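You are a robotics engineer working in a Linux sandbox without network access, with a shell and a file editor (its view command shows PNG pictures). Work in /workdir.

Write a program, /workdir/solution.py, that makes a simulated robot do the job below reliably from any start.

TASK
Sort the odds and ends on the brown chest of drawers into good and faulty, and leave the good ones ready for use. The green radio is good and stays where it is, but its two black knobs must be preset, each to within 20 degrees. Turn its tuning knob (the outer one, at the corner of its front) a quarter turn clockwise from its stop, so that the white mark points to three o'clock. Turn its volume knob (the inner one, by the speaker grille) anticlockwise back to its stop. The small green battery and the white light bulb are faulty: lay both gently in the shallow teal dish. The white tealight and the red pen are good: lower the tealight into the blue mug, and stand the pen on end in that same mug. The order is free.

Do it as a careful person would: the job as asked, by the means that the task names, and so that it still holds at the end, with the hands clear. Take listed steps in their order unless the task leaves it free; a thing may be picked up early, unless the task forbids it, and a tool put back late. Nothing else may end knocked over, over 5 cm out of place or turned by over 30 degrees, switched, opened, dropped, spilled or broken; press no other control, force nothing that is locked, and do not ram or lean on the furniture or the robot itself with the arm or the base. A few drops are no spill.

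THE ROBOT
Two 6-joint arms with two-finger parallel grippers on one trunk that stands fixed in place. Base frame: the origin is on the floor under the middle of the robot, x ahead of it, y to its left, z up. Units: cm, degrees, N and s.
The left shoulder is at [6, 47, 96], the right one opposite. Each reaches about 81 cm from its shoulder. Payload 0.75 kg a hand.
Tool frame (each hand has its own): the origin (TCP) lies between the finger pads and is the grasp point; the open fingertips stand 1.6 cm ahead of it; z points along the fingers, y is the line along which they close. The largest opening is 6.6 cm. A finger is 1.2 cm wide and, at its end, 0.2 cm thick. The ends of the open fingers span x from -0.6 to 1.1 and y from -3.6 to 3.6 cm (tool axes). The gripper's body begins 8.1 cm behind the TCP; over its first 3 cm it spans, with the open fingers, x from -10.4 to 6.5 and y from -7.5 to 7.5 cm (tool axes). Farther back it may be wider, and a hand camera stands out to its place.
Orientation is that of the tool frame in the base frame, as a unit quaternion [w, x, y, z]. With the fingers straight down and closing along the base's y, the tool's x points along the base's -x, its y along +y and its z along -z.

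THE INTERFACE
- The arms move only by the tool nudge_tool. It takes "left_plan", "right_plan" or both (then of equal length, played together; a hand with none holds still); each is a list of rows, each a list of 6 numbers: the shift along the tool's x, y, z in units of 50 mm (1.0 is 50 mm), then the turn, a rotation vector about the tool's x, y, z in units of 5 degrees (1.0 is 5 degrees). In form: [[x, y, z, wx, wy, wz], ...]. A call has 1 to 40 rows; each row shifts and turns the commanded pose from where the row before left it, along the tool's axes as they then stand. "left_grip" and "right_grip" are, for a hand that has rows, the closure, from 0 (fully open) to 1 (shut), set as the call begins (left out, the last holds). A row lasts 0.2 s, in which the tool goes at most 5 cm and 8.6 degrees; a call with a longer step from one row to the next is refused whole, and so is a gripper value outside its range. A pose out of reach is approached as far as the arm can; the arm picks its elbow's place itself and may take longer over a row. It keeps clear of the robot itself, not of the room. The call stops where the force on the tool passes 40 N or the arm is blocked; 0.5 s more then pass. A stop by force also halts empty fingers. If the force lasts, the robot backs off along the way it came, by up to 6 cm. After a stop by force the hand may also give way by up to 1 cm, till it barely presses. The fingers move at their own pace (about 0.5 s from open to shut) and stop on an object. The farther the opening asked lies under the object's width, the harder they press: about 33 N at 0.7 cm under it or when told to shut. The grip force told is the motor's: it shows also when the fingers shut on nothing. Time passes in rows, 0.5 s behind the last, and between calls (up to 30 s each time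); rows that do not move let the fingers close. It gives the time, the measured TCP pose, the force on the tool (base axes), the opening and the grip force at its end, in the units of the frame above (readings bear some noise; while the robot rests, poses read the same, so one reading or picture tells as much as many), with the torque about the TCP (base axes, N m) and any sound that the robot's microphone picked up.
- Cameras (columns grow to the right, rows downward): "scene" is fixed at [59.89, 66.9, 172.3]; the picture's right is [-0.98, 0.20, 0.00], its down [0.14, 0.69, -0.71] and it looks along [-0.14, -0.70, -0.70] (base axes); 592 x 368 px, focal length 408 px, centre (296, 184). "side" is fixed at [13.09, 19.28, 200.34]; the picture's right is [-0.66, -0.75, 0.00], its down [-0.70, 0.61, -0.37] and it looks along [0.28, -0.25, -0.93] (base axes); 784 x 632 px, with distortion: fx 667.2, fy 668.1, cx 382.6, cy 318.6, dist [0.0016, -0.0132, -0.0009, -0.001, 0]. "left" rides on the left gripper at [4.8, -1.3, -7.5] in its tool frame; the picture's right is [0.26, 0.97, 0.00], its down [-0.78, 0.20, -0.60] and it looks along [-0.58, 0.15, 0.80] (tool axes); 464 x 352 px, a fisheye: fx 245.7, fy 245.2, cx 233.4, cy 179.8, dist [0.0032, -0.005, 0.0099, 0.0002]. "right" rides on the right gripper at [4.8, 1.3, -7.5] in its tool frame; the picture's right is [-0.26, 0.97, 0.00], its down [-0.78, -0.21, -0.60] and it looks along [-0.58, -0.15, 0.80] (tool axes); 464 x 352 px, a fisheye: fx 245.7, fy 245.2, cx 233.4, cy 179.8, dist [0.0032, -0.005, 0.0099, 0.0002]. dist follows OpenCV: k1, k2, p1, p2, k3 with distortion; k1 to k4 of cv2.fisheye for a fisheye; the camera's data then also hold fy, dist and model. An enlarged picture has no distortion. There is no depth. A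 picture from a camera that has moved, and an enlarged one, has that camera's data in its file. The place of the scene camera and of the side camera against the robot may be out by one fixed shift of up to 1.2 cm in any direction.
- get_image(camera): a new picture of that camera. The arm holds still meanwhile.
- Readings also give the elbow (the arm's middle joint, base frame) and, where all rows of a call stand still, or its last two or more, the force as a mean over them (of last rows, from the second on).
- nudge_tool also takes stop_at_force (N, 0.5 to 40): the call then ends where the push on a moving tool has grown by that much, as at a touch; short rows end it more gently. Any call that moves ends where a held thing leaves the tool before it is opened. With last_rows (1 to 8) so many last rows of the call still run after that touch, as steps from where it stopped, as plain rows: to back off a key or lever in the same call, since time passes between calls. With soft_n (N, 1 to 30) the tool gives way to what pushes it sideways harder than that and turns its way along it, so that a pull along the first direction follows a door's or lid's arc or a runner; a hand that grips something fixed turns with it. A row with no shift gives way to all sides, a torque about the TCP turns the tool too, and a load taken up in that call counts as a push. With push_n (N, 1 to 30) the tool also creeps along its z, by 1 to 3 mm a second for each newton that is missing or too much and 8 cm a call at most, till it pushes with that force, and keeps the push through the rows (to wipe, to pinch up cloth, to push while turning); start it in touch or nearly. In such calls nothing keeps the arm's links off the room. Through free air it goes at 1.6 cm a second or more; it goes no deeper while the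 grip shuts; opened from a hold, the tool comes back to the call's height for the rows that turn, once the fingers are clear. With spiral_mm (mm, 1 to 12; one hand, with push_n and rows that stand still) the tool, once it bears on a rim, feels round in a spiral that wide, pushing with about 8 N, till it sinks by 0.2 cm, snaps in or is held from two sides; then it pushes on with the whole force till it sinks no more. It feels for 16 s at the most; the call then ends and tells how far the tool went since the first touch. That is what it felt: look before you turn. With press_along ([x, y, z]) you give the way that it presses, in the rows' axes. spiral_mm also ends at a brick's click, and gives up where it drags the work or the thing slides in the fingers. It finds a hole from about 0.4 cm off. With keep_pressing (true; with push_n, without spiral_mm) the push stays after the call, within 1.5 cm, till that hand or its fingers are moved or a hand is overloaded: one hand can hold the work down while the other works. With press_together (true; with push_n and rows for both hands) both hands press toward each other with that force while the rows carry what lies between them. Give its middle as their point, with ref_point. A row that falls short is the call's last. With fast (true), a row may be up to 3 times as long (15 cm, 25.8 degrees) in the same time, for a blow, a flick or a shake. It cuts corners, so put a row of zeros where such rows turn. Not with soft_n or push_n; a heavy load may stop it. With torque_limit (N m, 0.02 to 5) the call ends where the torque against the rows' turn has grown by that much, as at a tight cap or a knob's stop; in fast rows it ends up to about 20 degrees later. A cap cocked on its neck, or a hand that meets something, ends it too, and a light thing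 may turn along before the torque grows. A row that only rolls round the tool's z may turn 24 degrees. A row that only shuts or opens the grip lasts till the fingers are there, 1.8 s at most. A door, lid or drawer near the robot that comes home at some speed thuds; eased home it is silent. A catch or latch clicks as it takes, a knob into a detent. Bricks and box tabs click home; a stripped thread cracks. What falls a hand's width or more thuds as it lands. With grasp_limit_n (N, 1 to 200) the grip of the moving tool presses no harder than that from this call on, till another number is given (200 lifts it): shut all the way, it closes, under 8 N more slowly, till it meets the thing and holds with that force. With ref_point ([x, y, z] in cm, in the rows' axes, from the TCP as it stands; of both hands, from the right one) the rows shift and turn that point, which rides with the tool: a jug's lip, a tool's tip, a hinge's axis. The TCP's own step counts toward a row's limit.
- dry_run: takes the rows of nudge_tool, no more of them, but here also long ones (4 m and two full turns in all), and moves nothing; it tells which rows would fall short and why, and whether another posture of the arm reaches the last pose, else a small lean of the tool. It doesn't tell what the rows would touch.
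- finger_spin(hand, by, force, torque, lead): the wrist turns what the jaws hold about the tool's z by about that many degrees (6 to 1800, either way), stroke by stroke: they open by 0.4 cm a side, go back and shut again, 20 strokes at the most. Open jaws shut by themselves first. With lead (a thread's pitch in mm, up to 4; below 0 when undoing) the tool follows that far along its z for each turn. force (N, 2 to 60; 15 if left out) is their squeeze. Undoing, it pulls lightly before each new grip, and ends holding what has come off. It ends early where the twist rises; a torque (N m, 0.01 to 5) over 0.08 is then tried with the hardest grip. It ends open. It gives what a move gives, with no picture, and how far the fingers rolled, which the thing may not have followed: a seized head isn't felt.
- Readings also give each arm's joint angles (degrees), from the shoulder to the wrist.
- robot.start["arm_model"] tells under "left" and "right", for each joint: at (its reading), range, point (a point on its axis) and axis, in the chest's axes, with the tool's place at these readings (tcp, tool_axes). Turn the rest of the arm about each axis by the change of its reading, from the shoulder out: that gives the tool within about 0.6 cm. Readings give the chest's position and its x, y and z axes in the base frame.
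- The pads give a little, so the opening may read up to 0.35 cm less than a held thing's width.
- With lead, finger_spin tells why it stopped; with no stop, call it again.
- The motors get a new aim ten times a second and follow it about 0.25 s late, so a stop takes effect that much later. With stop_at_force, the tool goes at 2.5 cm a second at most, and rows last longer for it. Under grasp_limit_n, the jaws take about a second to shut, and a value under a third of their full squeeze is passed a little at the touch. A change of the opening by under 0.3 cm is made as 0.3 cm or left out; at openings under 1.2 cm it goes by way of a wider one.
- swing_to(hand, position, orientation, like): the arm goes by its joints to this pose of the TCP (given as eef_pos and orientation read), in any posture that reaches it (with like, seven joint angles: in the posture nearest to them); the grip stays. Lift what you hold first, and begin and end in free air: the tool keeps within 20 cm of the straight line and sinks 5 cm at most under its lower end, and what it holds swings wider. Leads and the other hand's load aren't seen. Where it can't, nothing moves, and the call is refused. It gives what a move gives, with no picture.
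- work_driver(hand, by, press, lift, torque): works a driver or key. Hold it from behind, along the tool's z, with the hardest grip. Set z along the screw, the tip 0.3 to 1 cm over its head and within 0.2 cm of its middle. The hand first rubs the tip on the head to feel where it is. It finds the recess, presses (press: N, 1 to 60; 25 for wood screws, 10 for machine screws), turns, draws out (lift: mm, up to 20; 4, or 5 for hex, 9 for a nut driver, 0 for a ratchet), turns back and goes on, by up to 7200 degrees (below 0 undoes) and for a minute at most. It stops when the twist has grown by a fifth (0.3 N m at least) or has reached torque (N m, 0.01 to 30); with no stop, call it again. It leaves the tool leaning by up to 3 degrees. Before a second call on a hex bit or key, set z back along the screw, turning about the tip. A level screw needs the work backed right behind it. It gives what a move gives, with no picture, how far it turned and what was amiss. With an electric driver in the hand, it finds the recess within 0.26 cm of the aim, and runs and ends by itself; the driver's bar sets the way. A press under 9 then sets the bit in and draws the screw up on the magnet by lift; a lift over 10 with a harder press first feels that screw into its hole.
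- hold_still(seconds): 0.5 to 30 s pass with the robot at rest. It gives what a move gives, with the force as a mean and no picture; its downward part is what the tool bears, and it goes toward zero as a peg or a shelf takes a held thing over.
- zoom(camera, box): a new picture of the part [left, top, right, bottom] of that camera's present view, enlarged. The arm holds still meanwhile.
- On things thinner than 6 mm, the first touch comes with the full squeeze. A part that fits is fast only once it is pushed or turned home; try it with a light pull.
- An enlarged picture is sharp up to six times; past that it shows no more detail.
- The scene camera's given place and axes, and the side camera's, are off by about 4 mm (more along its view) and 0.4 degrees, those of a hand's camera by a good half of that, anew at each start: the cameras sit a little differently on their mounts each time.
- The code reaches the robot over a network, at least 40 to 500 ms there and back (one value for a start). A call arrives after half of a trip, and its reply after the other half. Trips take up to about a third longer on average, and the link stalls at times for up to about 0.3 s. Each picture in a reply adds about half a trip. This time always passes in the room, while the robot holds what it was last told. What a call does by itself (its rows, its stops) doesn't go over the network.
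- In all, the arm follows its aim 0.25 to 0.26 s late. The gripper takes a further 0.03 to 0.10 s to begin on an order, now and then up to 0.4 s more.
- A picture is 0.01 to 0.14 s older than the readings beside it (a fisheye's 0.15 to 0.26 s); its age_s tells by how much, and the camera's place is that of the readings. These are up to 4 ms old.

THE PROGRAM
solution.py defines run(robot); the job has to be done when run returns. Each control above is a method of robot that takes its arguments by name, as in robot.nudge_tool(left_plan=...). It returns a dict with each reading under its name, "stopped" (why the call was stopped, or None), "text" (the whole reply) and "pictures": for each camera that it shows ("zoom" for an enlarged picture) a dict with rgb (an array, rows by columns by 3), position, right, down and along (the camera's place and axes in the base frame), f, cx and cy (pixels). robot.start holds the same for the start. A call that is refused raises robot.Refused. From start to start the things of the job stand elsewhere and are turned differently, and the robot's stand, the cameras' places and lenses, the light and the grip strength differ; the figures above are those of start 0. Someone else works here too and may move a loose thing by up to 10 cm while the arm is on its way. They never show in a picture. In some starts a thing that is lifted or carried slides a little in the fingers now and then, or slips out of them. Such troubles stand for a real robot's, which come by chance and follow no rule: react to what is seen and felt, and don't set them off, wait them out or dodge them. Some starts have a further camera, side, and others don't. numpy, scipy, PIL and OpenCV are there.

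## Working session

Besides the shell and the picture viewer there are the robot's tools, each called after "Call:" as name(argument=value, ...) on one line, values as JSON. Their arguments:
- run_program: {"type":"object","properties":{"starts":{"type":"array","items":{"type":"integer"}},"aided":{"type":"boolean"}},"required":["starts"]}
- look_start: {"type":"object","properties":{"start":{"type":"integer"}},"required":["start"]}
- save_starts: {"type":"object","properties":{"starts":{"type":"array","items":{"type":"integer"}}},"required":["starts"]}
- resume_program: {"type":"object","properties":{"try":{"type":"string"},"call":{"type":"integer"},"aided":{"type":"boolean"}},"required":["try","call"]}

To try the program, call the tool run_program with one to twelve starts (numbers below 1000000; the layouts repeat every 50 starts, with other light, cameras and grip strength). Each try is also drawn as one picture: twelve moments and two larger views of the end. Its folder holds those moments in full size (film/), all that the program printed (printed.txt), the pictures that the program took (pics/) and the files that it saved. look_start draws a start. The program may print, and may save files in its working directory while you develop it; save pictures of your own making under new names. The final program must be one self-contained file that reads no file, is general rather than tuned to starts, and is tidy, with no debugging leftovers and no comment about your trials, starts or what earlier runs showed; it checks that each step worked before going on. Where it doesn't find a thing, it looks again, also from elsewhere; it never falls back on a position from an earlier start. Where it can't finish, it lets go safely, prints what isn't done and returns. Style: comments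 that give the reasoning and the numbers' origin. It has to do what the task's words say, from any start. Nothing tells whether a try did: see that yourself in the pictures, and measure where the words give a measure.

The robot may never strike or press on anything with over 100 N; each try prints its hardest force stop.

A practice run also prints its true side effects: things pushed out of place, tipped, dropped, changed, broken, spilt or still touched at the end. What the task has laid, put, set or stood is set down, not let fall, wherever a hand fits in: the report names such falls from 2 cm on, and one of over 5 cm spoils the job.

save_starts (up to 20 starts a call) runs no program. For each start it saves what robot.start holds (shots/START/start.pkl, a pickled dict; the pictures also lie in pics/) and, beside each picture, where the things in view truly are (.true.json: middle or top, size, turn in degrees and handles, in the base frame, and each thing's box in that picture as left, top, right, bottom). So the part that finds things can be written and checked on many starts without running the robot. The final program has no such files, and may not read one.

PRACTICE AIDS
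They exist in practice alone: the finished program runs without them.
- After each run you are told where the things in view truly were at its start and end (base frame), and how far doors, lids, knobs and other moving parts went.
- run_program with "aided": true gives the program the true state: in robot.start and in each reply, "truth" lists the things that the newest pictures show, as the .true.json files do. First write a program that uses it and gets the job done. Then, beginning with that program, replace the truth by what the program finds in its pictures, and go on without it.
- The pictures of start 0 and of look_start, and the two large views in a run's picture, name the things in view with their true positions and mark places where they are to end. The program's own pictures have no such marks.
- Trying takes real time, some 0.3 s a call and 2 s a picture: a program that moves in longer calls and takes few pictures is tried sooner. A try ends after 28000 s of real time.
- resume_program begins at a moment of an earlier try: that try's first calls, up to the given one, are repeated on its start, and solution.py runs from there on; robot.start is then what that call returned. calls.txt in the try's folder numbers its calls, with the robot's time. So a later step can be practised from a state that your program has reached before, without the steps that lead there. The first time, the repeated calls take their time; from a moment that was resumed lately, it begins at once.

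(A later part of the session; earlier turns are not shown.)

```bash
cd /workdir && cat src/g_plan.py
```

```text
# -------------------------------------------------------------------- planning

# opening: of the fingers on the way down; force: the squeeze; widths: what the
# opening may read with the thing in it (the pads give up to 0.35 cm); above:
# how far back from the grasp the fingertips are clear of the thing's top;
# slack: how much wider the fingers open to let go.
Grip = namedtuple("Grip", "opening force widths above slack")

GRIPS = {
    "battery": Grip(3.4, 22, (0.9, 1.8), 2.0, 0.9),
    "bulb": Grip(OPEN, 18, (5.0, 6.3), 4.4, 0.9),
    "tealight": Grip(6.0, 18, (3.2, 4.1), 2.0, 0.6),
    "pen": Grip(3.0, 30, (0.55, 1.6), 1.9, 1.8),
}
THIN = ("battery", "pen")       # these are taken with the fingertips on the chest
HOVER = 5.0     # the first close look is taken this much farther back
FRONT = 21.0    # farther before the radio than this, the chest's front edge is near
LIFT = 2.5      # a thing is raised straight up by this much before it is carried off


class Room:
    """The known things as obstacles, frozen for one round of planning."""

    def __init__(self, world, without=()):
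        self.world = world
        self.solids = [(SOLIDS[name], world.pose(name)) for name in world.known - set(without)]
        if "radio" in world.known:
            self.solids.append(([WALL, NEXT_DOOR], frame(world.place("radio"))))
        if world.pen_stands:
            self.solids.append(([PEN_IN_MUG], world.pose("mug")))

    def clearance(self, pose, shape, table=False):
        """Room to spare round the hand. Unless table, the fingers and load may rest on it."""
        points, rooms = apply(pose, shape[0]), shape[1]
        distance = np.where(table | (rooms > 0.55), points[:, 2] - TABLE, np.inf)
        for solids, place in self.solids:
            distance = np.minimum(distance, solid_distance(solids, place, points))
        return np.min(distance - rooms)

    def cost(self, hand, poses, shape):
        """Strain and tightness of the worst of these poses; infinite if one can't be had."""
        cost = max(strain(self.world.joints(hand, pose)) for pose in poses)
        if cost < np.inf:
            spare = min(self.clearance(pose, shape) for pose in poses)
            cost += 3 * max(1 - spare, 0) ** 2 if spare > 0 else np.inf
        return cost


def plan_route(world, arm, goal):
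    """Joint angles that lead from where the arm is to the goal pose, clear of everything.

    The joints go evenly from start to end, which keeps the wrist within its
    range, while the hand is lifted over what is in the way or drawn in round it.
    A load is kept low and over the chest, so that it comes to no harm if it slips.
    """
    room, hand, shape = Room(world), arm.hand, arm.hull()
    if "mug" in world.known:
        room.solids.append(([FULL_MUG], world.pose("mug")))
    start, end = arm.joints, world.joints(hand, goal)
    count = 2 + int(np.max(np.abs(end - start) / [2, 2.2, 2.5, 6, 5, 7]) * (1.4 if arm.held else 1))
    steps = np.arange(count + 1)
    share = (1 - np.cos(np.pi * steps / count)) / 4 + steps / count / 2     # gentle at both ends

    def posture(step, lift, pull):
        """The joints at that step, with the wrist lifted and pulled toward the shoulder."""
        joints = start + share[step] * (end - start)
        wrist = wrist_of(forward(hand, joints)) - SHOULDERS[hand] + lift * UP
        radius = length(wrist[:2]) - pull * np.sin(np.pi * step / count)
        wrist[:2] = unit(wrist[:2]) * min(radius, np.sqrt(max(59.4 ** 2 - wrist[2] ** 2, 0)))
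        return np.concatenate([reach_to(hand, wrist + SHOULDERS[hand]), joints[3:]])

    @lru_cache(maxsize=None)
    def spare(*waypoint):
        return room.clearance(world.tool(hand, posture(*waypoint)), shape, table=True)

    def peril(path):
        x, _, z = np.array([origin(world.tool(hand, joints)) for joints in path]).T
        return z.mean() + z.max() / 2 + np.maximum(world.place("radio")[0] - FRONT - x, 0).max()

    # Near the ends there may be less room than is wanted on the way.
    wanted = np.minimum(spare(0, 0, 0) + 0.3 * steps, spare(count, 0, 0) + 0.3 * steps[::-1])
    wanted = np.minimum(wanted, 1.6 if arm.held else 3.0)
    paths = []
    for pull in (0, 6, 12, 20):
        lifts = np.where(steps % count, -9 if arm.held else 0, 0)
        for _ in range(35):     # raise the tight steps, and their neighbours to a slope of 1 cm a step
            lifts = np.max(lifts - np.abs(steps[:, None] - steps), axis=1)
            tight = [k for k in steps[1:-1] if spare(k, lifts[k], pull) < wanted[k]]
            lifts[tight] += 1
        way = ([(0, lift, pull) for lift in range(1, lifts[0])] + [(k, lifts[k], pull) for k in steps]
               + [(count, lift, pull) for lift in range(lifts[-1] - 1, 0, -1)])
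        if min(spare(*waypoint) for waypoint in way) > min(wanted.min(), 1.0) - 0.3:
            paths.append([posture(*waypoint) for waypoint in way] + [end])
            if not arm.held or lifts.max() <= 1:
                break
    if not paths:
        raise Trouble("no clear way for the hand")
    return min(paths, key=peril)


def seat(point, axes, width, lowest):
    """Tool pose with the pads' middle line through point and the fingertips down to lowest."""
    pose = frame(point - axes @ PAD_TIP, axes)
    height = apply(pose, fingers(width, [0]))[:, 2].min()
    return backed(pose, (height - lowest) / axes[2, 2])


def grasps(name):
    """Ways to take a thing, as (cost, tool pose in the thing's axes)."""
    opening = GRIPS[name].opening
    if name == "tealight":      # by the upper half of its wall, so that it hangs low
        for turn, lean, roll in product(range(0, 360, 15), range(-30, 41, 10), (-10, 0, 10)):
            yield ((lean / 22) ** 2 + (roll / 8) ** 2,
                   seat(UP * 1.0, aim(turn, lean, roll), 2 * TEALIGHT_R, 0.3))
    elif name == "bulb":        # across the globe where it is widest, the tips 1.2 cm past it
        centre = UP * GLOBE_R - 0.4 * BULB_AXIS
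        for turn, skew, lean, roll in product((0, 180), (-15, 0, 15), range(-36, 37, 12), range(-24, 25, 12)):
            axes = aim(turn + skew, lean, roll)
            yield ((lean / 30) ** 2 + (roll / 25) ** 2 + (skew / 14) ** 2,
                   frame(centre - axes @ (PAD_TIP - [0, 0, 1.2]), axes))
    elif name == "battery":     # a skew one turns square as the fingers close
        for turn, skew, lean, roll in product((0, 180), (-18, 0, 18), range(-40, 41, 10), range(-18, 19, 6)):
            yield ((lean / 35) ** 2 + (roll / 11) ** 2 + (skew / 15) ** 2,
                   seat(UP * BATTERY_R, aim(turn + skew, lean, roll), opening, 0))
    else:
        # Pen: 11 cm from the end it will stand on, as the mug is 8.8 deep. The
        # fingers lean toward that end, so they slant down once it is upright.
        for foot, span, flip, lean, roll in product((PEN_TIP, PEN_BUTTON), (10.3, 11, 11.8), (0, 180),
                                                    range(20, 56, 7), (-10, -5, 0, 5, 10)):
            axes = aim(0 if foot > 0 else 180, lean, roll) @ rot_z(flip)
            point = np.array([foot - np.sign(foot) * span, 0, PEN_R])
            yield (((lean - 36) / 16) ** 2 + (roll / 6) ** 2 + abs(span - 11) / 3 + 0.8 * (foot < 0),
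                   seat(point, axes, opening, 0))


def gripped(name, tool):
    """Pose in tool axes that a thing takes as the pads centre it and turn it square."""
    grip = invert(tool)
    point, axis = apply(grip, AXES[name][0]), grip[:3, :3] @ AXES[name][1]
    if name != "bulb":      # a ball stays as it lies
        point = point + axis * ((PAD_TIP - point) @ axis)
        turn = rot(np.degrees(np.cross(axis, unit(axis * [1, 0, 1]))))
        grip = frame(point, turn) @ frame(-point) @ grip
    return shifted(grip, point * [0, -1, 0])


# Poses of a thing: it is lowered from drop above entry, then moved over to rest.
Place = namedtuple("Place", "cost entry rest drop")


def resting_places(world, name, grip):
    """Where a thing held so may be set down in its goal."""
    turns = range(0, 360, 15)
    floor = world.place("dish") + DISH_FLOOR * UP
    if name == "battery":   # along the dish's side, to leave the middle for the bulb
        for turn, side in product(turns, (-3.9, -3.0, 3.0, 3.9)):
            pose = frame(floor + side * heading(turn + 90), rot_z(turn))
            yield Place(3.9 - abs(side), pose, pose, 3.8)
    elif name == "bulb":
        for turn, side in product(turns, (-2.6, -1.6, -0.8, 0, 0.8, 1.6, 2.6)):
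            pose = frame(floor - BULB_MIDDLE * heading(turn) + side * heading(turn + 90), rot_z(turn))
            yield Place((side / 2) ** 2, pose, pose, 3.8)
    elif name == "tealight":
        depth, offset = deepest_in_mug(grip)
        for turn in turns:
            pose = frame(world.place("mug") + (MUG_H - depth) * UP + rot_z(turn) @ offset, rot_z(turn))
            yield Place(0, pose, pose, depth + 1.5)
    else:
        # The pen's foot goes down between tealight and wall, and then eases the
        # tealight over. With its foot near the middle it leans steadily on the rim.
        foot = PEN_TIP if origin(invert(grip))[0] < 2 else PEN_BUTTON
        for side, turn in product(range(0, 360, 45), turns):
            edge = TEALIGHT_R + world.tealight_offset @ heading(side)
            if MUG_FLAT - edge > 1.0:
                entry, rest = (standing_pen(world, foot, turn, side, radius)
                               for radius in ((edge + MUG_FLAT) / 2, 1.4))
                yield Place(max(2.2 - (MUG_FLAT - edge), 0), entry, rest, MUG_H + 1.0)


def standing_pen(world, foot, turn, side, radius):
    """The pen with its foot that far from the mug's middle, leaning to 0.3 cm from that side's rim."""
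    tilt = np.degrees((MUG_BORE - PEN_R - 0.3 - radius) / (MUG_H - MUG_FLOOR))
    axes = rot(tilt * heading(side + 90)) @ rot_z(turn) @ rot_y(90 * np.sign(foot))
    point = world.place("mug") + radius * heading(side) + (MUG_FLOOR - 0.15) * UP    # to be sure it bears
    return frame(point - axes @ (foot, 0, PEN_R), axes)


def free_places(world, name, hand):
    """Places before the radio where one hand can leave a thing for the other."""
    if name in world.taken:     # as a last resort it goes back to where it was
        yield Place(20, world.pose(name), world.pose(name), 2.5)
    toward_other = -np.sign(SHOULDERS[hand][1])
    for back, side, turn in product((13, 17, 21), (-10, -5, 0, 4, 8), range(0, 360, 30)):
        pose = frame((world.place("radio")[0] - back, side * toward_other, TABLE), rot_z(turn))
        yield Place((8 - side) / 4, pose, pose, 2.5)


def deepest_in_mug(grip):
    """How far under the rim the tealight's foot can go, and its offset from the middle.

    The fingers widen toward their roots, so the rim stops them after 2 to 3 cm.
    """
    tool = invert(grip)
    points = apply(tool, fingers(2 * TEALIGHT_R, np.arange(0, 5, 0.1)))
    offset = tool[:3, 2] * [1, 1, 0] * 1.6
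    wide = length((points + offset)[:, :2]) > MUG_BORE - 0.15
    return points[wide, 2].min(), offset


def best_placing(room, hand, name, grip, goal, near=None, limit=np.inf):
    """The easiest place for a thing held so, as poses of the tool, if one costs under limit.

    Without a goal, a free place is sought. Given the pose near, those that
    take little movement from it are preferred.
    """
    places = resting_places(room.world, name, grip) if goal else free_places(room.world, name, hand)
    shape = hull(GRIPS[name].widths[1] + 0.3, apply(grip, SKINS[name]))
    options, best = [], None
    for cost, entry, rest, drop in places:
        entry, rest = entry @ invert(grip), rest @ invert(grip)
        if near is not None:
            cost += apart(entry, near) / 2
        if length(wrist_of(entry) - SHOULDERS[hand]) < UPPER_ARM + FOREARM:
            options.append((cost + strain(room.world.joints(hand, entry)), Place(cost, entry, rest, drop)))
    for least, place in sorted(options, key=lambda option: option[0]):
        if least >= limit - 0.1:
            break
        way = [shifted(place.entry, share * place.drop * UP) for share in (1, 0.5, 0)] + [place.rest]
        if name == "tealight" and goal:     # its last 3 cm are fitted to the mug already
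            way[1:] = [shifted(place.entry, 3 * UP)]
        cost = place.cost + room.cost(hand, way, shape)
        if cost < limit:
            best, limit = place._replace(cost=cost), cost
    return best


def plan_placing(world, arm, goal, near=None):
    """Where to set down the held thing; one that can't be laid level goes one end first."""
    room, name = Room(world), arm.held
    middle, skin = AXES[name][0], SKINS[name]
    for tilt in [0] if goal == "mug" else (0, 12, -12, 24, -24, 36, -36):
        tipped = frame(middle, rot_y(tilt)) @ frame(-middle)
        tipped = shifted(tipped, (skin[:, 2].min() - apply(tipped, skin)[:, 2].min()) * UP)
        placing = best_placing(room, arm.hand, name, arm.grip @ invert(tipped), goal, near)
        if placing:
            return placing
    return None


Plan = namedtuple("Plan", "cost hand grasp")


def plan_transfer(world, name, goal):
    """The best hand and grasp to take a thing to the goal, or else to a free place."""
    room, thing, above = Room(world, [name]), world.pose(name), GRIPS[name].above
    shape, best, limit = hull(GRIPS[name].opening), None, np.inf
    options = [(cost + strain(world.joints(hand, thing @ grasp)), cost, hand, grasp)
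               for cost, grasp in grasps(name) for hand in HANDS]
    for least, cost, hand, grasp in sorted(options, key=lambda option: option[0]):
        if least >= limit - 0.4:
            break
        way_in = [backed(thing @ grasp, back) for back in (0, above, above + HOVER)]
        cost += room.cost(hand, way_in + [shifted(thing @ grasp, LIFT * UP)], shape)
        placing = cost < limit - 0.2 and best_placing(room, hand, name, gripped(name, grasp), goal,
                                                      limit=limit - cost)
        if placing:
            limit = cost + placing.cost
            best = Plan(limit, hand, grasp)
    return best


def plan_view(world, arms, busy, target, wanted, distance, tolerance):
    """The best of these arms and its pose to see the target from about the wanted direction.

    The line of sight passes just over the fingertips, where the view is free.
    """
    room, options = Room(world), []
    for turn, lean, spin in product(range(-90, 91, 15), range(0, 73, 9), range(-150, 151, 30)):
        axes = aim(turn, lean) @ rot_z(spin)
        sight = axes @ unit(np.array([-0.33, 0, 1]))
        cost = (np.degrees(length(sight - unit(np.array(wanted, float)))) / tolerance) ** 2
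        for arm in arms if cost < 9 else ():
            pose = frame(target - distance * sight - axes @ origin(arm.mount), axes)
            options.append((cost + strain(world.joints(arm.hand, pose)) + 0.8 * (arm is not busy), arm, pose))
    for cost, arm, pose in sorted(options, key=lambda option: option[0]):
        if cost < np.inf and room.clearance(pose, arm.hull(OPEN), table=True) > 2:
            return arm, pose
    raise Trouble("no place to look from")


def plan_vantage(world, arm, view, goal, hover, tried):
    """The pose nearest to hover from which the camera shows the goal past the fingers and their load.

    The view is a recent one of that camera; places close to those tried are left
    out. In case the load slips, it should stay low and away from the chest's edges.
    """
    middle = world.place("radio") - [10, 0, 0]
    outline = apply(world.pose(goal), np.concatenate([part[0][::3] for part in LOOKS[goal].parts]))
    shifts = [0 * UP] + [far * heading(turn) for far in (5, 9, 14) for turn in range(0, 360, 45)]
    room, shape, options = Room(world), arm.hull(), []
    for shift, rise, pitch in product(shifts, (0, 4), (-30, -15, 0, 15, 30)):
        pose = nudged(hover, np.concatenate([shift + rise * UP, pitch * hover[:3, 1]]))
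        view.pose = pose @ arm.mount
        unseen = max(0.7 - view.shows(view.project(outline)).mean(), 0)
        outward = max(length(origin(hover) + shift - middle) - length(origin(hover) - middle), 0)
        if all(length(origin(pose) - origin(other)) > 6 for other in tried):
            options.append((15 * unseen + length(shift) / 7 + outward / 3 + rise / 2 + abs(pitch) / 25
                            + strain(world.joints(arm.hand, pose)) / 2, pose))
    return next((pose for cost, pose in sorted(options, key=lambda option: option[0])
                 if cost < np.inf and room.clearance(pose, shape, table=True) > 0.5), hover)


def knob_pose(world, knob, pitch, turn):
    """Tool pose that holds a knob, pitched down and then turned clockwise about its axis.

    The pads' middle line meets the axis 0.55 cm off the radio's front, which
    leaves the tips 0.3 cm clear of it and 1 cm of the knob between them.
    """
    axes = rot_x(turn) @ aim(0, 90 - pitch)
    return world.pose("radio") @ frame(KNOBS[knob] - [0.55, 0, 0] - axes @ PAD_TIP, axes)


KNOB_OPENING, KNOB_FORCE, KNOB_ABOVE = 3.9, 10, 2.6
Stroke = namedtuple("Stroke", "cost hand pitch first last")


def plan_stroke(world, knob, angle, busy):
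    """The best hand, pitch and part of the circle for turning a knob by angle or part of it."""
    room, shape, best = Room(world), hull(KNOB_OPENING), Stroke(np.inf, None, None, None, None)
    turns = np.arange(-60, 61, 5)
    for hand, pitch in product(HANDS, (26, 32, 38, 44)):
        costs = []
        for turn in turns:
            pose = knob_pose(world, knob, pitch, turn)
            costs.append(room.cost(hand, [backed(pose, back) for back in (0.8, KNOB_ABOVE + 3)], shape))
        for part in (1, 0.66, 0.4):
            span = max(int(np.ceil(abs(angle) * part / 5)), 1)
            for k in range(len(turns) - span):
                cost = (max(costs[k:k + span + 1]) + ((pitch - 32) / 12) ** 2 + 4 * (1 - part)
                        + (hand != busy) * 0.8 + abs(turns[k] + 2.5 * span) / 60)
                if cost < best.cost:
                    first = turns[k] if angle > 0 else turns[k + span]
                    best = Stroke(cost, hand, pitch, first, first + angle * part)
    return best
```

```bash
cd /workdir && cat src/f_arm.py src/a_head.py
```

```text
# ---------------------------------------------------------------- moving an arm

class Trouble(Exception):
    """A step didn't work; the job looks again and starts that part anew."""


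# The joints stick, so each comes to rest short of its command. These are the
# readings less the commands (degrees) after moving down and after moving up,
# fitted to 250 moves. The shoulder's grow with the wrist's reach beyond 45 cm.
LAG = np.array([[0.05, 1.7, 0.6, 0.2, 0.25, 0.1], [-0.05, -0.7, -0.3, 0.0, -0.25, -0.15]])
SHOULDER_LAG_PER_CM = np.array([0.051, 0.016])


def read_pose(reply, hand):
    w, *axis = reply[hand + "_orientation"]
    turn = unit(np.array(axis)) * 2 * np.degrees(np.arctan2(length(axis), w))
    return frame(reply[hand + "_eef_pos"], rot(turn))


class Arm:
    """One arm: moves to true poses by commanding ahead of the joints' lag."""

    def __init__(self, robot, world, hand):
        self.robot, self.world, self.hand = robot, world, hand
        self.command = read_pose(robot.start, hand)
        self.joints = inverse(hand, self.command)
        self.width, self.squeeze = robot.start[hand + "_width"], 0.0
        self.bears = False          # whether the tool or its load presses down on something
        self.way = np.ones(6)       # how each joint last went: -1 or 1
        self.lags = LAG.copy()      # kept up to date from each move
        self.held = None            # name of the thing in the hand
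        self.grip = None            # its pose in tool axes
        self.given_mount = invert(self.command) @ camera_pose(robot.start["pictures"][hand])
        self.mount = self.given_mount
        self.mount_covariance = np.diag(np.square([0.23] * 3 + [0.23] * 3))

    @property
    def pose(self):
        return self.world.tool(self.hand, self.joints)

    def hull(self, width=None):
        load = apply(self.grip, SKINS[self.held]) if self.held else ()
        return hull(self.width if width is None else width, load)

    def both_lags(self, joints):
        reach = length((wrist_of(forward(self.hand, joints)) - SHOULDERS[self.hand])[:2])
        return self.lags + np.outer(SHOULDER_LAG_PER_CM, np.eye(6)[1]) * (reach - 45)

    def lag(self, joints):
        """How far the joints will rest from their command, going the way they go now."""
        return np.where(self.way < 0, *self.both_lags(joints))

    def follow(self, path, free=True, **options):
        """Run through these joint angles, a row or so for each.

        The lag is learnt only from free moves, not where the tool bears on something.
        """
        start, furthest, commands = self.joints, self.joints, [self.command]
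        for joints in path:
            self.way = np.where((joints - furthest) * self.way < -0.12, -self.way, self.way)  # 1 mm
            furthest = np.where((joints - furthest) * self.way > 0, joints, furthest)
            commands += line(commands[-1], forward(self.hand, joints - self.lag(joints)), 2.7)
        commands.append(commands[-1])
        for first in range(0, len(commands) - 1, 40):
            stopped = self.send(commands[first:first + 41], **options)
            if stopped:
                break
        if self.held and self.width < GRIPS[self.held].widths[0]:
            raise Trouble(f"the {self.held} slipped out of the hand")
        if stopped:
            raise Trouble(f"the {self.hand} arm was stopped: {stopped}")
        if free and not self.bears:
            self.learn_lag(self.joints - start)

    def learn_lag(self, travel):
        """Take over most of what the last move showed; the rest is noise."""
        excess = self.joints - inverse(self.hand, self.command) - self.lag(self.joints)
        # A joint that hasn't moved tells only that it needs a harder push.
        excess = np.clip(excess, -1.5, 1.5) * ((np.abs(travel) > 0.2) | (excess * self.way < 0))
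        # A new posture changes the load, which shifts the lag for the other way too.
        other = 0.4 * min(np.abs(travel).max() / 20, 1)
        self.lags += excess * np.where([self.way < 0, self.way > 0], 0.75, other)

    def send(self, commands, grip=None, **options):
        """One call of nudge_tool along these commanded poses; returns why it was stopped."""
        steps = [invert(before) @ after for before, after in zip(commands, commands[1:])]
        options[self.hand + "_plan"] = [
            (np.concatenate([origin(step), rotvec(step[:3, :3])]) / 5).tolist() for step in steps]
        if grip is not None:
            options[self.hand + "_grip"] = float(np.clip(1 - grip / OPEN, 0, 1))
        reply = self.robot.nudge_tool(**options)
        read = read_pose(reply, self.hand)
        self.joints = inverse(self.hand, read)
        self.width, self.squeeze = reply[self.hand + "_width"], reply[self.hand + "_grasp_force"]
        self.bears = reply[self.hand + "_ft_force"][2] > 13     # friction alone shows up to 11 N
        if not reply["stopped"]:
            self.command = commands[-1]
        elif "the measured one" in reply["stopped"]:
            self.command = read
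        else:       # the command lies as far along the rows as the tool got
            along = [pose for pair in zip(commands, commands[1:]) for pose in line(*pair, 0.2)]
            self.command = min(along, key=lambda pose: apart(pose, read))
        return reply["stopped"]

    def straight(self, goal, step=0.8, **options):
        """Move the tool along a straight line, step cm a row."""
        path = [self.world.joints(self.hand, pose) for pose in line(self.pose, goal, step)]
        if np.abs(np.diff([self.joints] + path, axis=0)).max() > 30:
            raise Trouble("the wrist would have to flip")
        self.follow(path, **options)

    def settle(self, goal, tolerance=0.2, step=0.8, **options):
        """Move straight to a pose and correct until the fingertips are there."""
        self.straight(goal, step, **options)
        for _ in range(3):
            if self.bears or length(apply(self.pose, PAD_TIP) - apply(goal, PAD_TIP)) < tolerance:
                break
            self.straight(goal, step)

    def touch_down(self, goal):
        """Set the fingertips on what they should just meet at the goal, without leaning on it.

        Aiming 0.3 cm too low makes sure of the touch and presses with a few newtons only.
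        """
        self.straight(shifted(goal, -0.3 * UP), 0.3, free=False)
        self.ease()

    def ease(self):
        """Take the pressure off what the tool has run into: command the middle of the lags."""
        self.send([self.command, forward(self.hand, self.joints - self.both_lags(self.joints).mean(0))])

    def set_opening(self, width, force=200):
        """Open or shut the fingers where they are; 200 N lifts the limit on the squeeze."""
        for _ in range(4):      # under a limit the jaws can take longer than one call
            before = self.width
            stopped = self.send([self.command] * 4, grip=width, grasp_limit_n=force)
            if abs(self.width - width) < 0.15 or (abs(self.width - before) < 0.05 and not stopped):
                break

    def view(self, picture):
        """The hand camera's picture with the fingers and their load blanked out."""
        view = View(picture)
        self.joints = view.joints = inverse(self.hand, view.given @ invert(self.given_mount))
        view.pose = self.mount
        if self.width > OPEN - 0.1:
            self.calibrate_mount(view)
        view.pose = view.mount = self.mount
        for side in (1, -1):
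            view.cover(finger(side, self.width, (0, 4, 9)))
        if self.held:
            self.measure_grip(view)
            view.cover(apply(self.grip, SKINS[self.held]))
        return view

    def measure_grip(self, view):
        """Follow the held thing by sight: it may slide along the pads and pivot between them."""
        parts, lever = LOOKS[self.held].parts, np.eye(6)
        lever[:3, 3:] = np.radians(np.cross(np.eye(3), origin(self.grip) - PAD_TIP)).T
        expected, to_beat = self.grip, 0.7
        for slide in (0.5, 1.25):   # a long slide counts only if it fits far better than a short one
            spread = lever @ np.diag(np.square([slide, 0.1, slide, 2, 20 * slide, 2])) @ lever.T
            start = snap(view, parts, expected, spread, 1.6 * slide)[1]
            fit = fit_outline(view, parts, expected, spread, start, lambda points: points[:, 2] < -4)
            if fit.shown > 0.25 and fit.match > to_beat and fit.surprise < 22:
                self.grip = fit.pose
            to_beat = max(to_beat, fit.match + 0.25)

    def outline(self):
        """Points round the hand, the forearm and the upper arm, as three convex clouds."""
        elbow = rot_z(self.joints[0]) @ rot_y(self.joints[1] + CRANK) @ UP * UPPER_ARM + SHOULDERS[self.hand]
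        ball, pose = lathe(UP, arc(5, -90, 90, 5), count=8), self.pose
        links = [np.concatenate([ball + elbow, ball + end]) for end in (wrist_of(pose), SHOULDERS[self.hand])]
        return [apply(pose, hull(self.width)[0])] + links

    def calibrate_mount(self, view):
        """Correct the camera's place on the hand by where it sees the fingers."""
        parts = [(finger(side, OPEN, (0, 4)), "dark", 60) for side in (1, -1)]
        spread = self.mount_covariance + np.diag(np.square([0.02] * 6))
        start = snap(view, parts, np.eye(4), spread, 2.5 * np.sqrt(spread[0, 0]))[1]
        fit = fit_outline(view, parts, np.eye(4), spread, start, lambda points: points[:, 2] < -2)
        if fit.match > 0.6 and fit.surprise < 22:
            self.mount, self.mount_covariance = invert(fit.pose) @ self.mount, fit.covariance


"""Sort the odds and ends on the chest of drawers and preset the radio's knobs.

Things are found by their colour and measured by fitting their outlines. One
Kalman filter holds their places together with the errors of the arms' readings
and of the cameras, so every picture also calibrates the robot. Grasps and
routes are searched against simple solids of the things and of the hand. Each
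step is checked by sight or by the grip's opening and repeated if it failed.

Units are cm, degrees and N; poses are 4 x 4 matrices in the base frame.
"""
from collections import namedtuple
from functools import lru_cache
from itertools import product

import cv2
import numpy as np

# -------------------------------------------------------------------- geometry

UP = np.array([0.0, 0.0, 1.0])
DOWN = np.diag([-1.0, 1.0, -1.0])   # tool axes with the fingers straight down


def rot(vector):
    """Rotation matrix of a rotation vector."""
    return cv2.Rodrigues(np.radians(np.asarray(vector, float)))[0]


def rotvec(matrix):
    return np.degrees(cv2.Rodrigues(np.ascontiguousarray(matrix))[0][:, 0])


def rot_x(angle):
    return rot([angle, 0, 0])


def rot_y(angle):
    return rot([0, angle, 0])


def rot_z(angle):
    return rot([0, 0, angle])


def heading(angle):
    return rot_z(angle)[:, 0]


def bearing(vector):
    return np.degrees(np.arctan2(vector[1], vector[0]))


def wrap(angle):
    return (angle + 180.0) % 360.0 - 180.0


def length(vectors):
    return np.linalg.norm(vectors, axis=-1)


def unit(vectors):
    return vectors / (length(vectors)[..., None] + 1e-9)


def frame(position, axes=np.eye(3)):
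    pose = np.eye(4)
    pose[:3, :3], pose[:3, 3] = axes, position
    return pose


def origin(pose):
    return pose[:3, 3]


def invert(pose):
    return frame(-origin(pose) @ pose[:3, :3], pose[:3, :3].T)


def apply(pose, points):
    return np.asarray(points) @ pose[:3, :3].T + origin(pose)


def shifted(pose, shift):
    return frame(origin(pose) + shift, pose[:3, :3])


def nudged(pose, change):
    """The pose shifted by change[:3] and turned about its origin by change[3:]."""
    return frame(origin(pose) + change[:3], rot(change[3:]) @ pose[:3, :3])


def difference(pose, base):
    """The change that nudges base into pose."""
    return np.concatenate([origin(pose) - origin(base), rotvec(pose[:3, :3] @ base[:3, :3].T)])


def apart(pose, other):
    """Distance between two poses; a turn counts by what it moves a point 9 cm away."""
    return length(difference(pose, other) * [1, 1, 1, 0.15, 0.15, 0.15])


def line(start, end, step=1.0):
    """Poses from start to end, at most step cm and 3 * step degrees apart."""
    change = difference(end, start)
    count = 1 + int(max(length(change[:3]), length(change[3:]) / 3) / step)
    return [nudged(start, change * (k + 1) / count) for k in range(count)]


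def block(xs, ys, zs):
    return np.array(list(product(xs, ys, zs)), float)


def lathe(axis, profile, centre=(0, 0, 0), count=48):
    """Points on a solid of revolution; profile lists (place along the axis, radius)."""
    axis = np.array(axis, float)
    across = unit(np.cross(axis, [0.1, 0.9, 0.4]))
    angles = np.linspace(0, 2 * np.pi, count, endpoint=False)[:, None]
    ring = np.cos(angles) * across + np.sin(angles) * np.cross(axis, across)
    return np.concatenate([centre + axis * s + ring * r for s, r in profile])


def arc(radius, first, last, count):
    """Profile of a ball between two latitudes."""
    angles = np.radians(np.linspace(first, last, count))
    return list(zip(radius * np.sin(angles), radius * np.cos(angles)))
```

```bash
cd /workdir && cat src/e_world.py src/b_things.py
```

```text
# ------------------------------------------------------- what is known, and how well

# The hands lie up to 2 cm and 9 degrees from where they are read. Most of that
# acts like fixed offsets of the six joints (largest at the wrist) and of the
# arm's foot. About 0.3 cm and 1 degree remain, which change with the posture.
ARM_SPREAD = [1, 2, 2, 4, 4, 4] + [0.6] * 3
POSTURE_SPREAD = [0.3] * 3 + [1.0] * 3
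CAMERA_SPREAD = [0.8] * 3 + [0.4] * 3   # the fixed cameras, from their data sheet
NEW_SPREAD = [6, 6, 40]                 # a thing just found: x, y, heading


class World:
    """Kalman filter over the things' places and the errors of arms and cameras."""

    def __init__(self):
        spreads = {hand: ARM_SPREAD + POSTURE_SPREAD for hand in HANDS}
        spreads.update(scene=CAMERA_SPREAD, side=CAMERA_SPREAD)
        spreads.update({name: NEW_SPREAD for name in LOOKS})
        ends = np.cumsum([len(spread) for spread in spreads.values()])
        self.slots = {key: np.arange(end - len(spreads[key]), end) for key, end in zip(spreads, ends)}
        self.mean = np.zeros(ends[-1])
        self.covariance = np.diag(np.concatenate(list(spreads.values())) ** 2.0)
        self.looked_from = {hand: np.eye(4) for hand in HANDS}
        self.known = set()      # things whose place on the chest is known
        self.missing = set()    # those that a hand camera didn't find there
        self.taken = set()      # things in a hand or in the mug, which aren't searched for
        self.pen_stands = False
        self.handle_votes = np.zeros(36)
        self.tip_votes = 0.0
        self.tealight_offset = np.zeros(3)      # from the mug's middle, once it is in

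    # -- poses

    def pose(self, name, state=None):
        x, y, turn = (self.mean if state is None else state)[self.slots[name]]
        if name == "mug":
            turn = 10.0 * self.handle_votes.argmax()
        level = DISH_FLOOR if name != "dish" and self.in_dish((x, y)) else 0.0
        return frame((x, y, TABLE + level), rot_z(turn))

    def place(self, name):
        return origin(self.pose(name))

    def found(self, name):
        return name in self.known - self.missing

    def in_dish(self, point):
        return "dish" in self.known and length(point[:2] - self.mean[self.slots["dish"]][:2]) < DISH_R - 0.7

    def posture_share(self, hand, pose):
        """How much of the posture's error at the last look still holds at this pose."""
        change = difference(pose, self.looked_from[hand])
        return np.exp(-(length(change[:3]) / 16) ** 2 - (length(change[3:]) / 40) ** 2)

    def tool(self, hand, joints, state=None):
        """True pose of the tool when the joints read so."""
        errors = (self.mean if state is None else state)[self.slots[hand]]
        pose = shifted(forward(hand, joints + errors[:6]), errors[6:9])
        return nudged(pose, self.posture_share(hand, pose) * errors[9:])

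    def joints(self, hand, pose):
        """What the joints must read for the tool to be truly at this pose."""
        errors = self.mean[self.slots[hand]]
        pose = nudged(pose, -self.posture_share(hand, pose) * errors[9:])
        return inverse(hand, shifted(pose, -errors[6:9])) - errors[:6]

    def camera(self, camera, view, state=None):
        """True pose of the camera that took this picture."""
        if camera in HANDS:
            return self.tool(camera, view.joints, state) @ view.mount
        return nudged(view.given, (self.mean if state is None else state)[self.slots[camera]])

    def hidden(self, view, points, name):
        """Which points lie behind another thing, seen from the camera."""
        rays = points[:, None] + unit(origin(view.pose) - points)[:, None] * np.arange(0.8, 24, 0.6)[:, None]
        rays[length(rays - points[:, None]) > length(origin(view.pose) - points)[:, None]] = 0
        behind = np.zeros(len(points), bool)
        for other in self.known & {"radio", "mug", "bulb", "dish"} - {name}:
            behind |= (solid_distance(SOLIDS[other], self.pose(other), rays) < 0.25).any(1)
        return behind

    # -- changes

    def loosen(self, name, shift, turn):
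        """Allow for the thing having moved by about that much."""
        slot = self.slots[name]
        self.covariance[slot, slot] += np.square([shift, shift, turn])

    def put(self, name, pose):
        """Expect a thing where it was let go."""
        self.mean, self.covariance = self.afresh(name, (*origin(pose)[:2], bearing(pose[:, 0])), [1.2, 1.2, 12])
        self.taken.discard(name)
        self.known.add(name)

    def lose(self, name, pose):
        """Note where a thing got away, to search from there."""
        self.put(name, pose)
        self.loosen(name, 2.0, 30)
        self.missing.add(name)

    def take(self, name):
        self.known.discard(name)
        self.taken.add(name)

    def afresh(self, name, place, spread):
        """Mean and covariance with all that was known of this thing replaced."""
        mean, covariance, slot = self.mean.copy(), self.covariance.copy(), self.slots[name]
        mean[slot] = place
        covariance[slot] = covariance[:, slot] = 0
        covariance[slot, slot] = np.square(spread)
        return mean, covariance

    def change_posture(self, hand, joints):
        """Let the posture's error fade by how far the hand went since its last look."""
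        pose, slot = self.tool(hand, joints), self.slots[hand][9:]
        share = min(self.posture_share(hand, pose), 0.99)
        self.mean[slot] *= share
        self.covariance[slot] *= share
        self.covariance[:, slot] *= share
        self.covariance[slot, slot] += (1 - share ** 2) * np.square(POSTURE_SPREAD)
        self.looked_from[hand] = pose

    # -- pictures

    def absorb(self, camera, view):
        """Find the things in a picture and learn from them; returns those seen."""
        if camera in HANDS:
            self.change_posture(camera, view.joints)
        seen = set()
        for name in LOOKS:
            view.pose = self.camera(camera, view)
            if name not in self.taken and self.sight(camera, view, name):
                seen.add(name)
        view.pose = self.camera(camera, view)
        if "mug" in seen:
            self.vote_on_handle(view)
        if "pen" in seen:
            self.vote_on_tip(view)
        return seen

    def sight(self, camera, view, name):
        """Look for a thing where it was and, unless it is plainly there, elsewhere."""
        best, to_beat = None, LOOKS[name].match
        if name in self.known:
            self.loosen(name, 0.03, 0.2)
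            guess = self.expect(camera, view, name, self.mean, self.covariance)
            radius = min(2.5 * np.sqrt(np.linalg.eigvalsh(guess.spread[:3, :3])[-1]), 6)
            fit = self.measure(view, name, guess, snap(view, guess.parts, guess.pose, guess.spread, radius)[1])
            if fit.shown > 0.3 and fit.match > 0.55 and fit.surprise < 22:
                best, to_beat = (guess, fit), max(to_beat, fit.match + 0.17)
            elif fit.shown > 0.6 and camera in HANDS and self.seen_from_above(view, name):
                self.missing.add(name)
        if to_beat < 1:
            for guess, fit in self.search(camera, view, name):
                if fit.match > to_beat:
                    best, to_beat = (guess, fit), fit.match
        if best is None:
            return False
        guess, fit = best
        if name == "pen" and guess.mean is not self.mean:
            self.tip_votes = 0.0
        gain = guess.covariance @ guess.jacobian.T @ np.linalg.inv(guess.spread)
        self.mean = guess.mean + gain @ difference(fit.pose, guess.pose)
        covariance = guess.covariance - gain @ (guess.spread - fit.covariance) @ gain.T
        self.covariance = (covariance + covariance.T) / 2
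        self.known.add(name)
        self.missing.discard(name)
        return True

    def seen_from_above(self, view, name):
        """From lower down a thing may stand against the white wall, which spoils its outline."""
        top = self.place(name) + LOOKS[name].parts[0][0][:, 2].max() * UP
        return unit(origin(view.pose) - top)[2] > 0.6

    def search(self, camera, view, name):
        """Fit the thing to the most promising patches of its colour; yields sound fits.

        A thing is moved by 10 cm at most, so patches farther off count only
        once it has been missed.
        """
        look, starts = LOOKS[name], []
        middle = look.parts[0][0].mean(0) * [1, 1, 0]
        for x, y, long_axis in find_patches(view, name):
            patch = np.array([x, y, TABLE + look.level])
            if self.found(name) and length(patch - self.place(name)) > 17:
                continue
            if name != "radio" and self.hidden(view, patch[None], name)[0]:
                continue
            for turn in look.turns or [long_axis]:
                place = patch - rot_z(turn) @ middle
                guess = self.expect(camera, view, name, *self.afresh(name, (*place[:2], turn), NEW_SPREAD))
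                radius = 7 if name in ("radio", "mug", "dish") else 2
                starts.append((*snap(view, guess.parts, guess.pose, guess.spread, radius), guess))
        for _, start, guess in sorted(starts, key=lambda start: -start[0])[:3]:
            fit = self.measure(view, name, guess, start)
            on_chest = (name in ("radio", "mug") or self.in_dish(origin(fit.pose))
                        or view.brown_share(view.rims(guess.parts, fit.pose)[0]) > 0.3 + 0.3 * (look.area < 20))
            if fit.shown > 0.6 and fit.surprise < 14 and fit.contrast > 17 and on_chest:
                yield guess, fit

    def measure(self, view, name, guess, start):
        return fit_outline(view, guess.parts, guess.pose, guess.spread, start,
                           lambda points: self.hidden(view, points, name))

    def expect(self, camera, view, name, mean, covariance):
        """Where the thing should appear under this belief, and how far off that may be."""
        pose = self.pose(name, mean)
        jacobian = np.zeros((6, len(mean)))
        jacobian[[0, 1, 5], self.slots[name]] = 1
        for index in self.slots[camera]:
            state = mean.copy()
            state[index] += 0.1
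            apparent = view.pose @ invert(self.camera(camera, view, state)) @ pose
            jacobian[:, index] = difference(apparent, pose) / 0.1
        # Each sighting errs by itself: blur changes a thing's size and so its
        # distance by 2 %, and its place by 0.6 pixels; the shapes are good to 0.5 mm.
        ray, blur = origin(pose) - origin(view.pose), 0.05 + 0.6 / view.scale(origin(pose))
        noise = np.diag(np.square([blur, blur, blur, 1.5, 1.5, 0.7]))
        noise[:3, :3] += np.outer(ray, ray) * 0.02 ** 2
        parts = LOOKS[name].parts
        if name == "radio" and unit(ray) @ pose[:3, 0] < 0.3:
            parts = parts[:1]       # its front is seen edge on
        return Guess(mean, covariance, parts, pose, jacobian, jacobian @ covariance @ jacobian.T + noise)

    def vote_on_handle(self, view):
        """The mug's handle is where blue shows beside its body."""
        loop = np.array([[5, 0, 8.1], [6.3, 0, 7.7], [7.1, 0, 6.5], [7, 0, 5], [6.1, 0, 3.5], [5, 0, 2.7]])
        place = self.place("mug")
        points = np.array([apply(frame(place, rot_z(turn)), loop) for turn in range(0, 360, 10)])
        body = np.float32(view.rims(LOOKS["mug"].parts, frame(place))[0].pixels)
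        beside = [[cv2.pointPolygonTest(body, tuple(pixel), True) < -2 for pixel in row]
                  for row in view.project(points)]
        blue = np.nan_to_num(np.clip(view.read("blue", points) / 15, -1, 1))
        self.handle_votes = 0.8 * self.handle_votes + (blue * beside).sum(1)

    def vote_on_tip(self, view):
        """The pen's tip is at the end where the black grip follows the barrel."""
        along = np.linspace(4.8, 7, 8)[:, None]
        ends = [view.read("cork", apply(self.pose("pen"), sign * along * [1, 0, 0] + UP * PEN_R))
                for sign in (1, -1)]
        beside = [view.read("cork", apply(self.pose("pen"), sign * along * [1, 0, 0] + [0, 1.8, 0]))
                  for sign in (1, -1)]
        darker = np.nan_to_num(np.clip(1 - np.divide(ends, np.maximum(beside, 1)), -0.1, 0.6) - 0.2)
        self.tip_votes += (darker[0] - darker[1]).mean() * view.scale(self.place("pen"))
        if self.tip_votes < 0:
            self.mean[self.slots["pen"][2]] += 180
            self.tip_votes *= -1


# A belief about the world, with the thing's pose under it, the derivative of
# that pose as the camera would see it, and its covariance.
Guess = namedtuple("Guess", "mean covariance parts pose jacobian spread")


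def read_mark(view, world, knob):
    """Where a knob's white mark points, in degrees clockwise from 12 o'clock."""
    pose = world.pose("radio") @ frame(KNOBS[knob])
    parts = [(lathe([-1, 0, 0], [(0, KNOB_R), (KNOB_LENGTH, KNOB_R)]), "black", 48)]
    spread = np.diag(np.square([0.1, 0.3, 0.3, 0.5, 0.5, 0.5]))
    fit = fit_outline(view, parts, pose, spread, pose, lambda points: points[:, 2] < TABLE)
    angles = np.arange(0, 360, 3)
    spokes = np.array([rot_x(angle) @ UP for angle in angles])[:, None] * np.linspace(0.55, 1.05, 6)[:, None]
    white = np.nan_to_num(view.read("white", apply(fit.pose, spokes - [MARK_HEIGHT, 0, 0]))).mean(1)
    peak = np.maximum(white - (white.max() + np.median(white)) / 2, 0)
    if fit.match < 0.5 or white.max() < np.median(white) + 12 or np.count_nonzero(peak) > 15:
        raise Trouble(f"the {knob} knob's mark can't be made out")
    return np.degrees(np.angle(peak @ np.exp(1j * np.radians(angles))))


def tealight_in_mug(view, world):
    """Whether the tealight lies in the mug; if so, its offset from the middle is noted.

    Little light gets down there, but its top is still brighter than the floor
    round it, by a step of about 20 in the dark tone.
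    """
    offsets = block(np.arange(-1.6, 1.7, 0.1), np.arange(-1.6, 1.7, 0.1), [0])
    offsets = offsets[length(offsets) < 1.65]
    ring = lathe(UP, [(0, 1)], count=36)
    middles = (world.place("mug") + (MUG_FLOOR + TEALIGHT_H) * UP + offsets)[:, None]
    inner, outer = middles + ring * (TEALIGHT_R - 0.15), middles + ring * (TEALIGHT_R + 0.2)
    steps = np.clip(view.read("dark", outer) - view.read("dark", inner), -15, 25)
    steps[~through_rim(view, world, outer, -0.2)] = np.nan
    scores = np.nansum(steps, 1) / np.maximum(np.isfinite(steps).sum(1), len(ring) / 2)
    if scores.max() > 6:
        world.tealight_offset = offsets[scores.argmax()]
    return scores.max() > 6


def pen_in_mug(view, world):
    """Whether the pen's barrel, which is far redder than wood, fills 0.5 cm2 of the mug's opening."""
    cells = np.arange(-MUG_BORE, MUG_BORE, 0.1)
    points = block(cells, cells, [MUG_H])
    points = world.place("mug") + points[length(points[:, :2]) < MUG_BORE]
    return np.sum(view.read("redness", points) > 1.55) * 0.1 ** 2 > 0.5


def through_rim(view, world, points, margin):
    """Which of these points in the mug can be seen through its opening."""
    rim, rays = world.place("mug") + MUG_H * UP, origin(view.pose) - points
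    crossings = points + rays * ((rim - points)[..., 2:] / rays[..., 2:])
    return length(crossings - rim) < MUG_BORE + margin
# ------------------------------------------------------------------ the things
# Sizes were measured by fitting outlines to the hand cameras' pictures. A
# thing's origin lies on what it stands on, its x axis along its length.

TABLE = 86.0                            # height of the chest's top
TEALIGHT_R, TEALIGHT_H = 1.88, 1.5
BATTERY_R = 0.7
PEN_R, PEN_TIP, PEN_BUTTON = 0.5, 9.25, -4.95   # ends, from the red barrel's middle
GLOBE_R, BULB_MIDDLE = 2.9, -2.3        # the bulb's origin is under its globe
BULB_AXIS = rot_y(-13)[:, 0]            # it rests on its cap, 13 degrees off level
MUG_R, MUG_BORE, MUG_FLAT, MUG_H, MUG_FLOOR = 3.95, 3.5, 3.2, 9.5, 0.7
DISH_R, DISH_H, DISH_FLOOR = 7.2, 3.1, 0.6
KNOB_R, KNOB_LENGTH, MARK_HEIGHT = 1.28, 1.45, 1.82
# The radio's origin is under the middle of its front; its x axis points into it.
KNOBS = {"tuning": np.array([0, -9.9, 5.6]), "volume": np.array([0, -5.2, 5.6])}

# parts: convex pieces as (points, the tone that sets them off, outline samples);
# level, area: height and size (cm2) of the thing's patch of colour;
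# turns: the headings to try for it (None: the long axis of that patch);
# match: share of its outline that must lie on edges for it to count as found.
Look = namedtuple("Look", "parts level area turns match")

RADIO_BODY = (block((1.7, 6.7), (-11.07, 11.07), (2.95, 13.57))[:, None]
              + lathe(UP, arc(1.8, -90, 90, 7), count=12)).reshape(-1, 3)
RADIO_PARTS = [(RADIO_BODY, "green", 90),
               (block([-0.1], (-10.88, -4.28), (9.94, 13.05)), "black", 40),    # display
               (block([-0.1], (-1.97, 11.09), (2.95, 13.55)), "black", 50)]       # grille
RADIO_PARTS += [(lathe([-1, 0, 0], [(0, KNOB_R), (KNOB_LENGTH, KNOB_R)], pivot), "black", 36)
                for pivot in KNOBS.values()]
BULB_PROFILE = [(-5.13, 1.5), (-1.16, 2.92), (3.02, 0)] + arc(GLOBE_R, -10, 75, 10)

# Big things come first: they fix the camera's pose for the small ones.
LOOKS = {
    "radio": Look(RADIO_PARTS, 9.0, 330, (-12, 0, 12), 0.66),
    "dish": Look([(lathe(UP, [(0, 5.2), (1, 6.6), (2.9, DISH_R)]), "teal", 80)],
                 2.2, 170, [0], 0.7),
    "mug": Look([(lathe(UP, [(0, 3.45), (1, 3.72), (9.3, 4.05)]), "blue", 50),
                 (lathe(UP, [(MUG_H, 3.86)]), "white", 60)], 5.0, 35, [0], 0.64),
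    "coaster": Look([(lathe(UP, [(0, 4.96), (0.6, 4.96)]), "cork", 50)], 0.5, 80, [0], 0.8),
    "bulb": Look([(lathe(BULB_AXIS, BULB_PROFILE, UP * GLOBE_R), "white", 60)],
                 2.7, 42, range(0, 360, 30), 0.76),
    "tealight": Look([(lathe(UP, [(TEALIGHT_H, TEALIGHT_R)]), "white", 40)],
                     TEALIGHT_H, 11, [0], 0.88),
    "pen": Look([(lathe([1, 0, 0], [(-4, 0.35), (-3.5, PEN_R), (4, PEN_R)], UP * PEN_R),
                  "red", 60)], PEN_R, 8, None, 0.76),
    "battery": Look([(lathe([1, 0, 0], [(-1.95, BATTERY_R), (1.95, BATTERY_R)], UP * BATTERY_R),
                      "green", 40)], BATTERY_R, 6, None, 0.68),
}

# Solids to keep clear of: a box between two corners, padded all round. A
# "round" one is given in (radius, 0, height), which makes it a disc or a ring.
Solid = namedtuple("Solid", "low high pad round", defaults=(0.0, False))

SOLIDS = {
    "radio": [Solid((1.5, -11.4, 1.5), (7.1, 11.4, 13.9), 1.5),
              Solid((3.3, -10, 15), (7.5, 10, 19.2))],              # handle and aerial
    "dish": [Solid((6.7, 0, 0), (DISH_R, 0, DISH_H), round=True)],
    "mug": [Solid((MUG_BORE, 0, 0), (MUG_R, 0, MUG_H), round=True),
            Solid((4.4, -0.3, 2.2), (7.2, 0.3, 8.3), 0.5)],         # handle
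    "coaster": [Solid((0, 0, 0), (5, 0, 0.6), round=True)],
    "bulb": [Solid((-0.8, 0, GLOBE_R), (0, 0, GLOBE_R), GLOBE_R),
             Solid((-6, 0, 1.4), (-3, 0, 1.9), 1.6)],
    "tealight": [Solid((0, 0, 0), (TEALIGHT_R, 0, TEALIGHT_H), round=True)],
    "pen": [Solid((PEN_BUTTON + PEN_R, 0, PEN_R), (PEN_TIP - PEN_R, 0, PEN_R), PEN_R)],
    "battery": [Solid((-2.3, 0, BATTERY_R), (2.3, 0, BATTERY_R), BATTERY_R)],
}
WALL = Solid((16, -200, -100), (50, 200, 200))      # behind the radio, in its frame
# The lower cabinet to the right of the chest, with a lid over what stands on it.
NEXT_DOOR = Solid((-8, -200, -100), (50, -58, 18))
FULL_MUG = Solid((0, 0, 0), (MUG_R, 0, MUG_H), round=True)
PEN_IN_MUG = Solid((0, 0, MUG_H), (6, 0, 14.5), round=True)     # whichever way it leans

# A point on the axis of each thing that gets carried, and that axis.
AXES = {"battery": (UP * BATTERY_R, heading(0)), "bulb": (UP * GLOBE_R, BULB_AXIS),
        "tealight": (UP, UP), "pen": (UP * PEN_R, heading(0))}
# Points on its surface.
SKINS = {
    "battery": lathe([1, 0, 0], [(s, BATTERY_R) for s in (-2.9, -1, 1, 2.9)], UP * BATTERY_R, 6),
    "bulb": lathe(BULB_AXIS, [(-7.3, 1.2), (-5.1, 1.5), (-3.2, 2.2)] + arc(GLOBE_R, -25, 80, 5),
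                  UP * GLOBE_R, 10),
    "tealight": lathe(UP, [(0, TEALIGHT_R), (TEALIGHT_H, TEALIGHT_R)], count=10),
    "pen": lathe([1, 0, 0], [(s, 0.4) for s in np.linspace(PEN_BUTTON, PEN_TIP, 15)], UP * PEN_R, 4),
}


def solid_distance(solids, pose, points):
    """Distance of each point from the solids at that pose; below 0 inside."""
    local = (points - origin(pose)) @ pose[:3, :3]
    nearest = np.full(local.shape[:-1], np.inf)
    for solid in solids:
        at = local
        if solid.round:
            at = local * [0, 0, 1] + length(local[..., :2])[..., None] * [1, 0, 0]
        beyond = np.maximum(solid.low - at, at - solid.high)
        nearest = np.minimum(nearest, length(np.maximum(beyond, 0)) - solid.pad)
    return nearest
```

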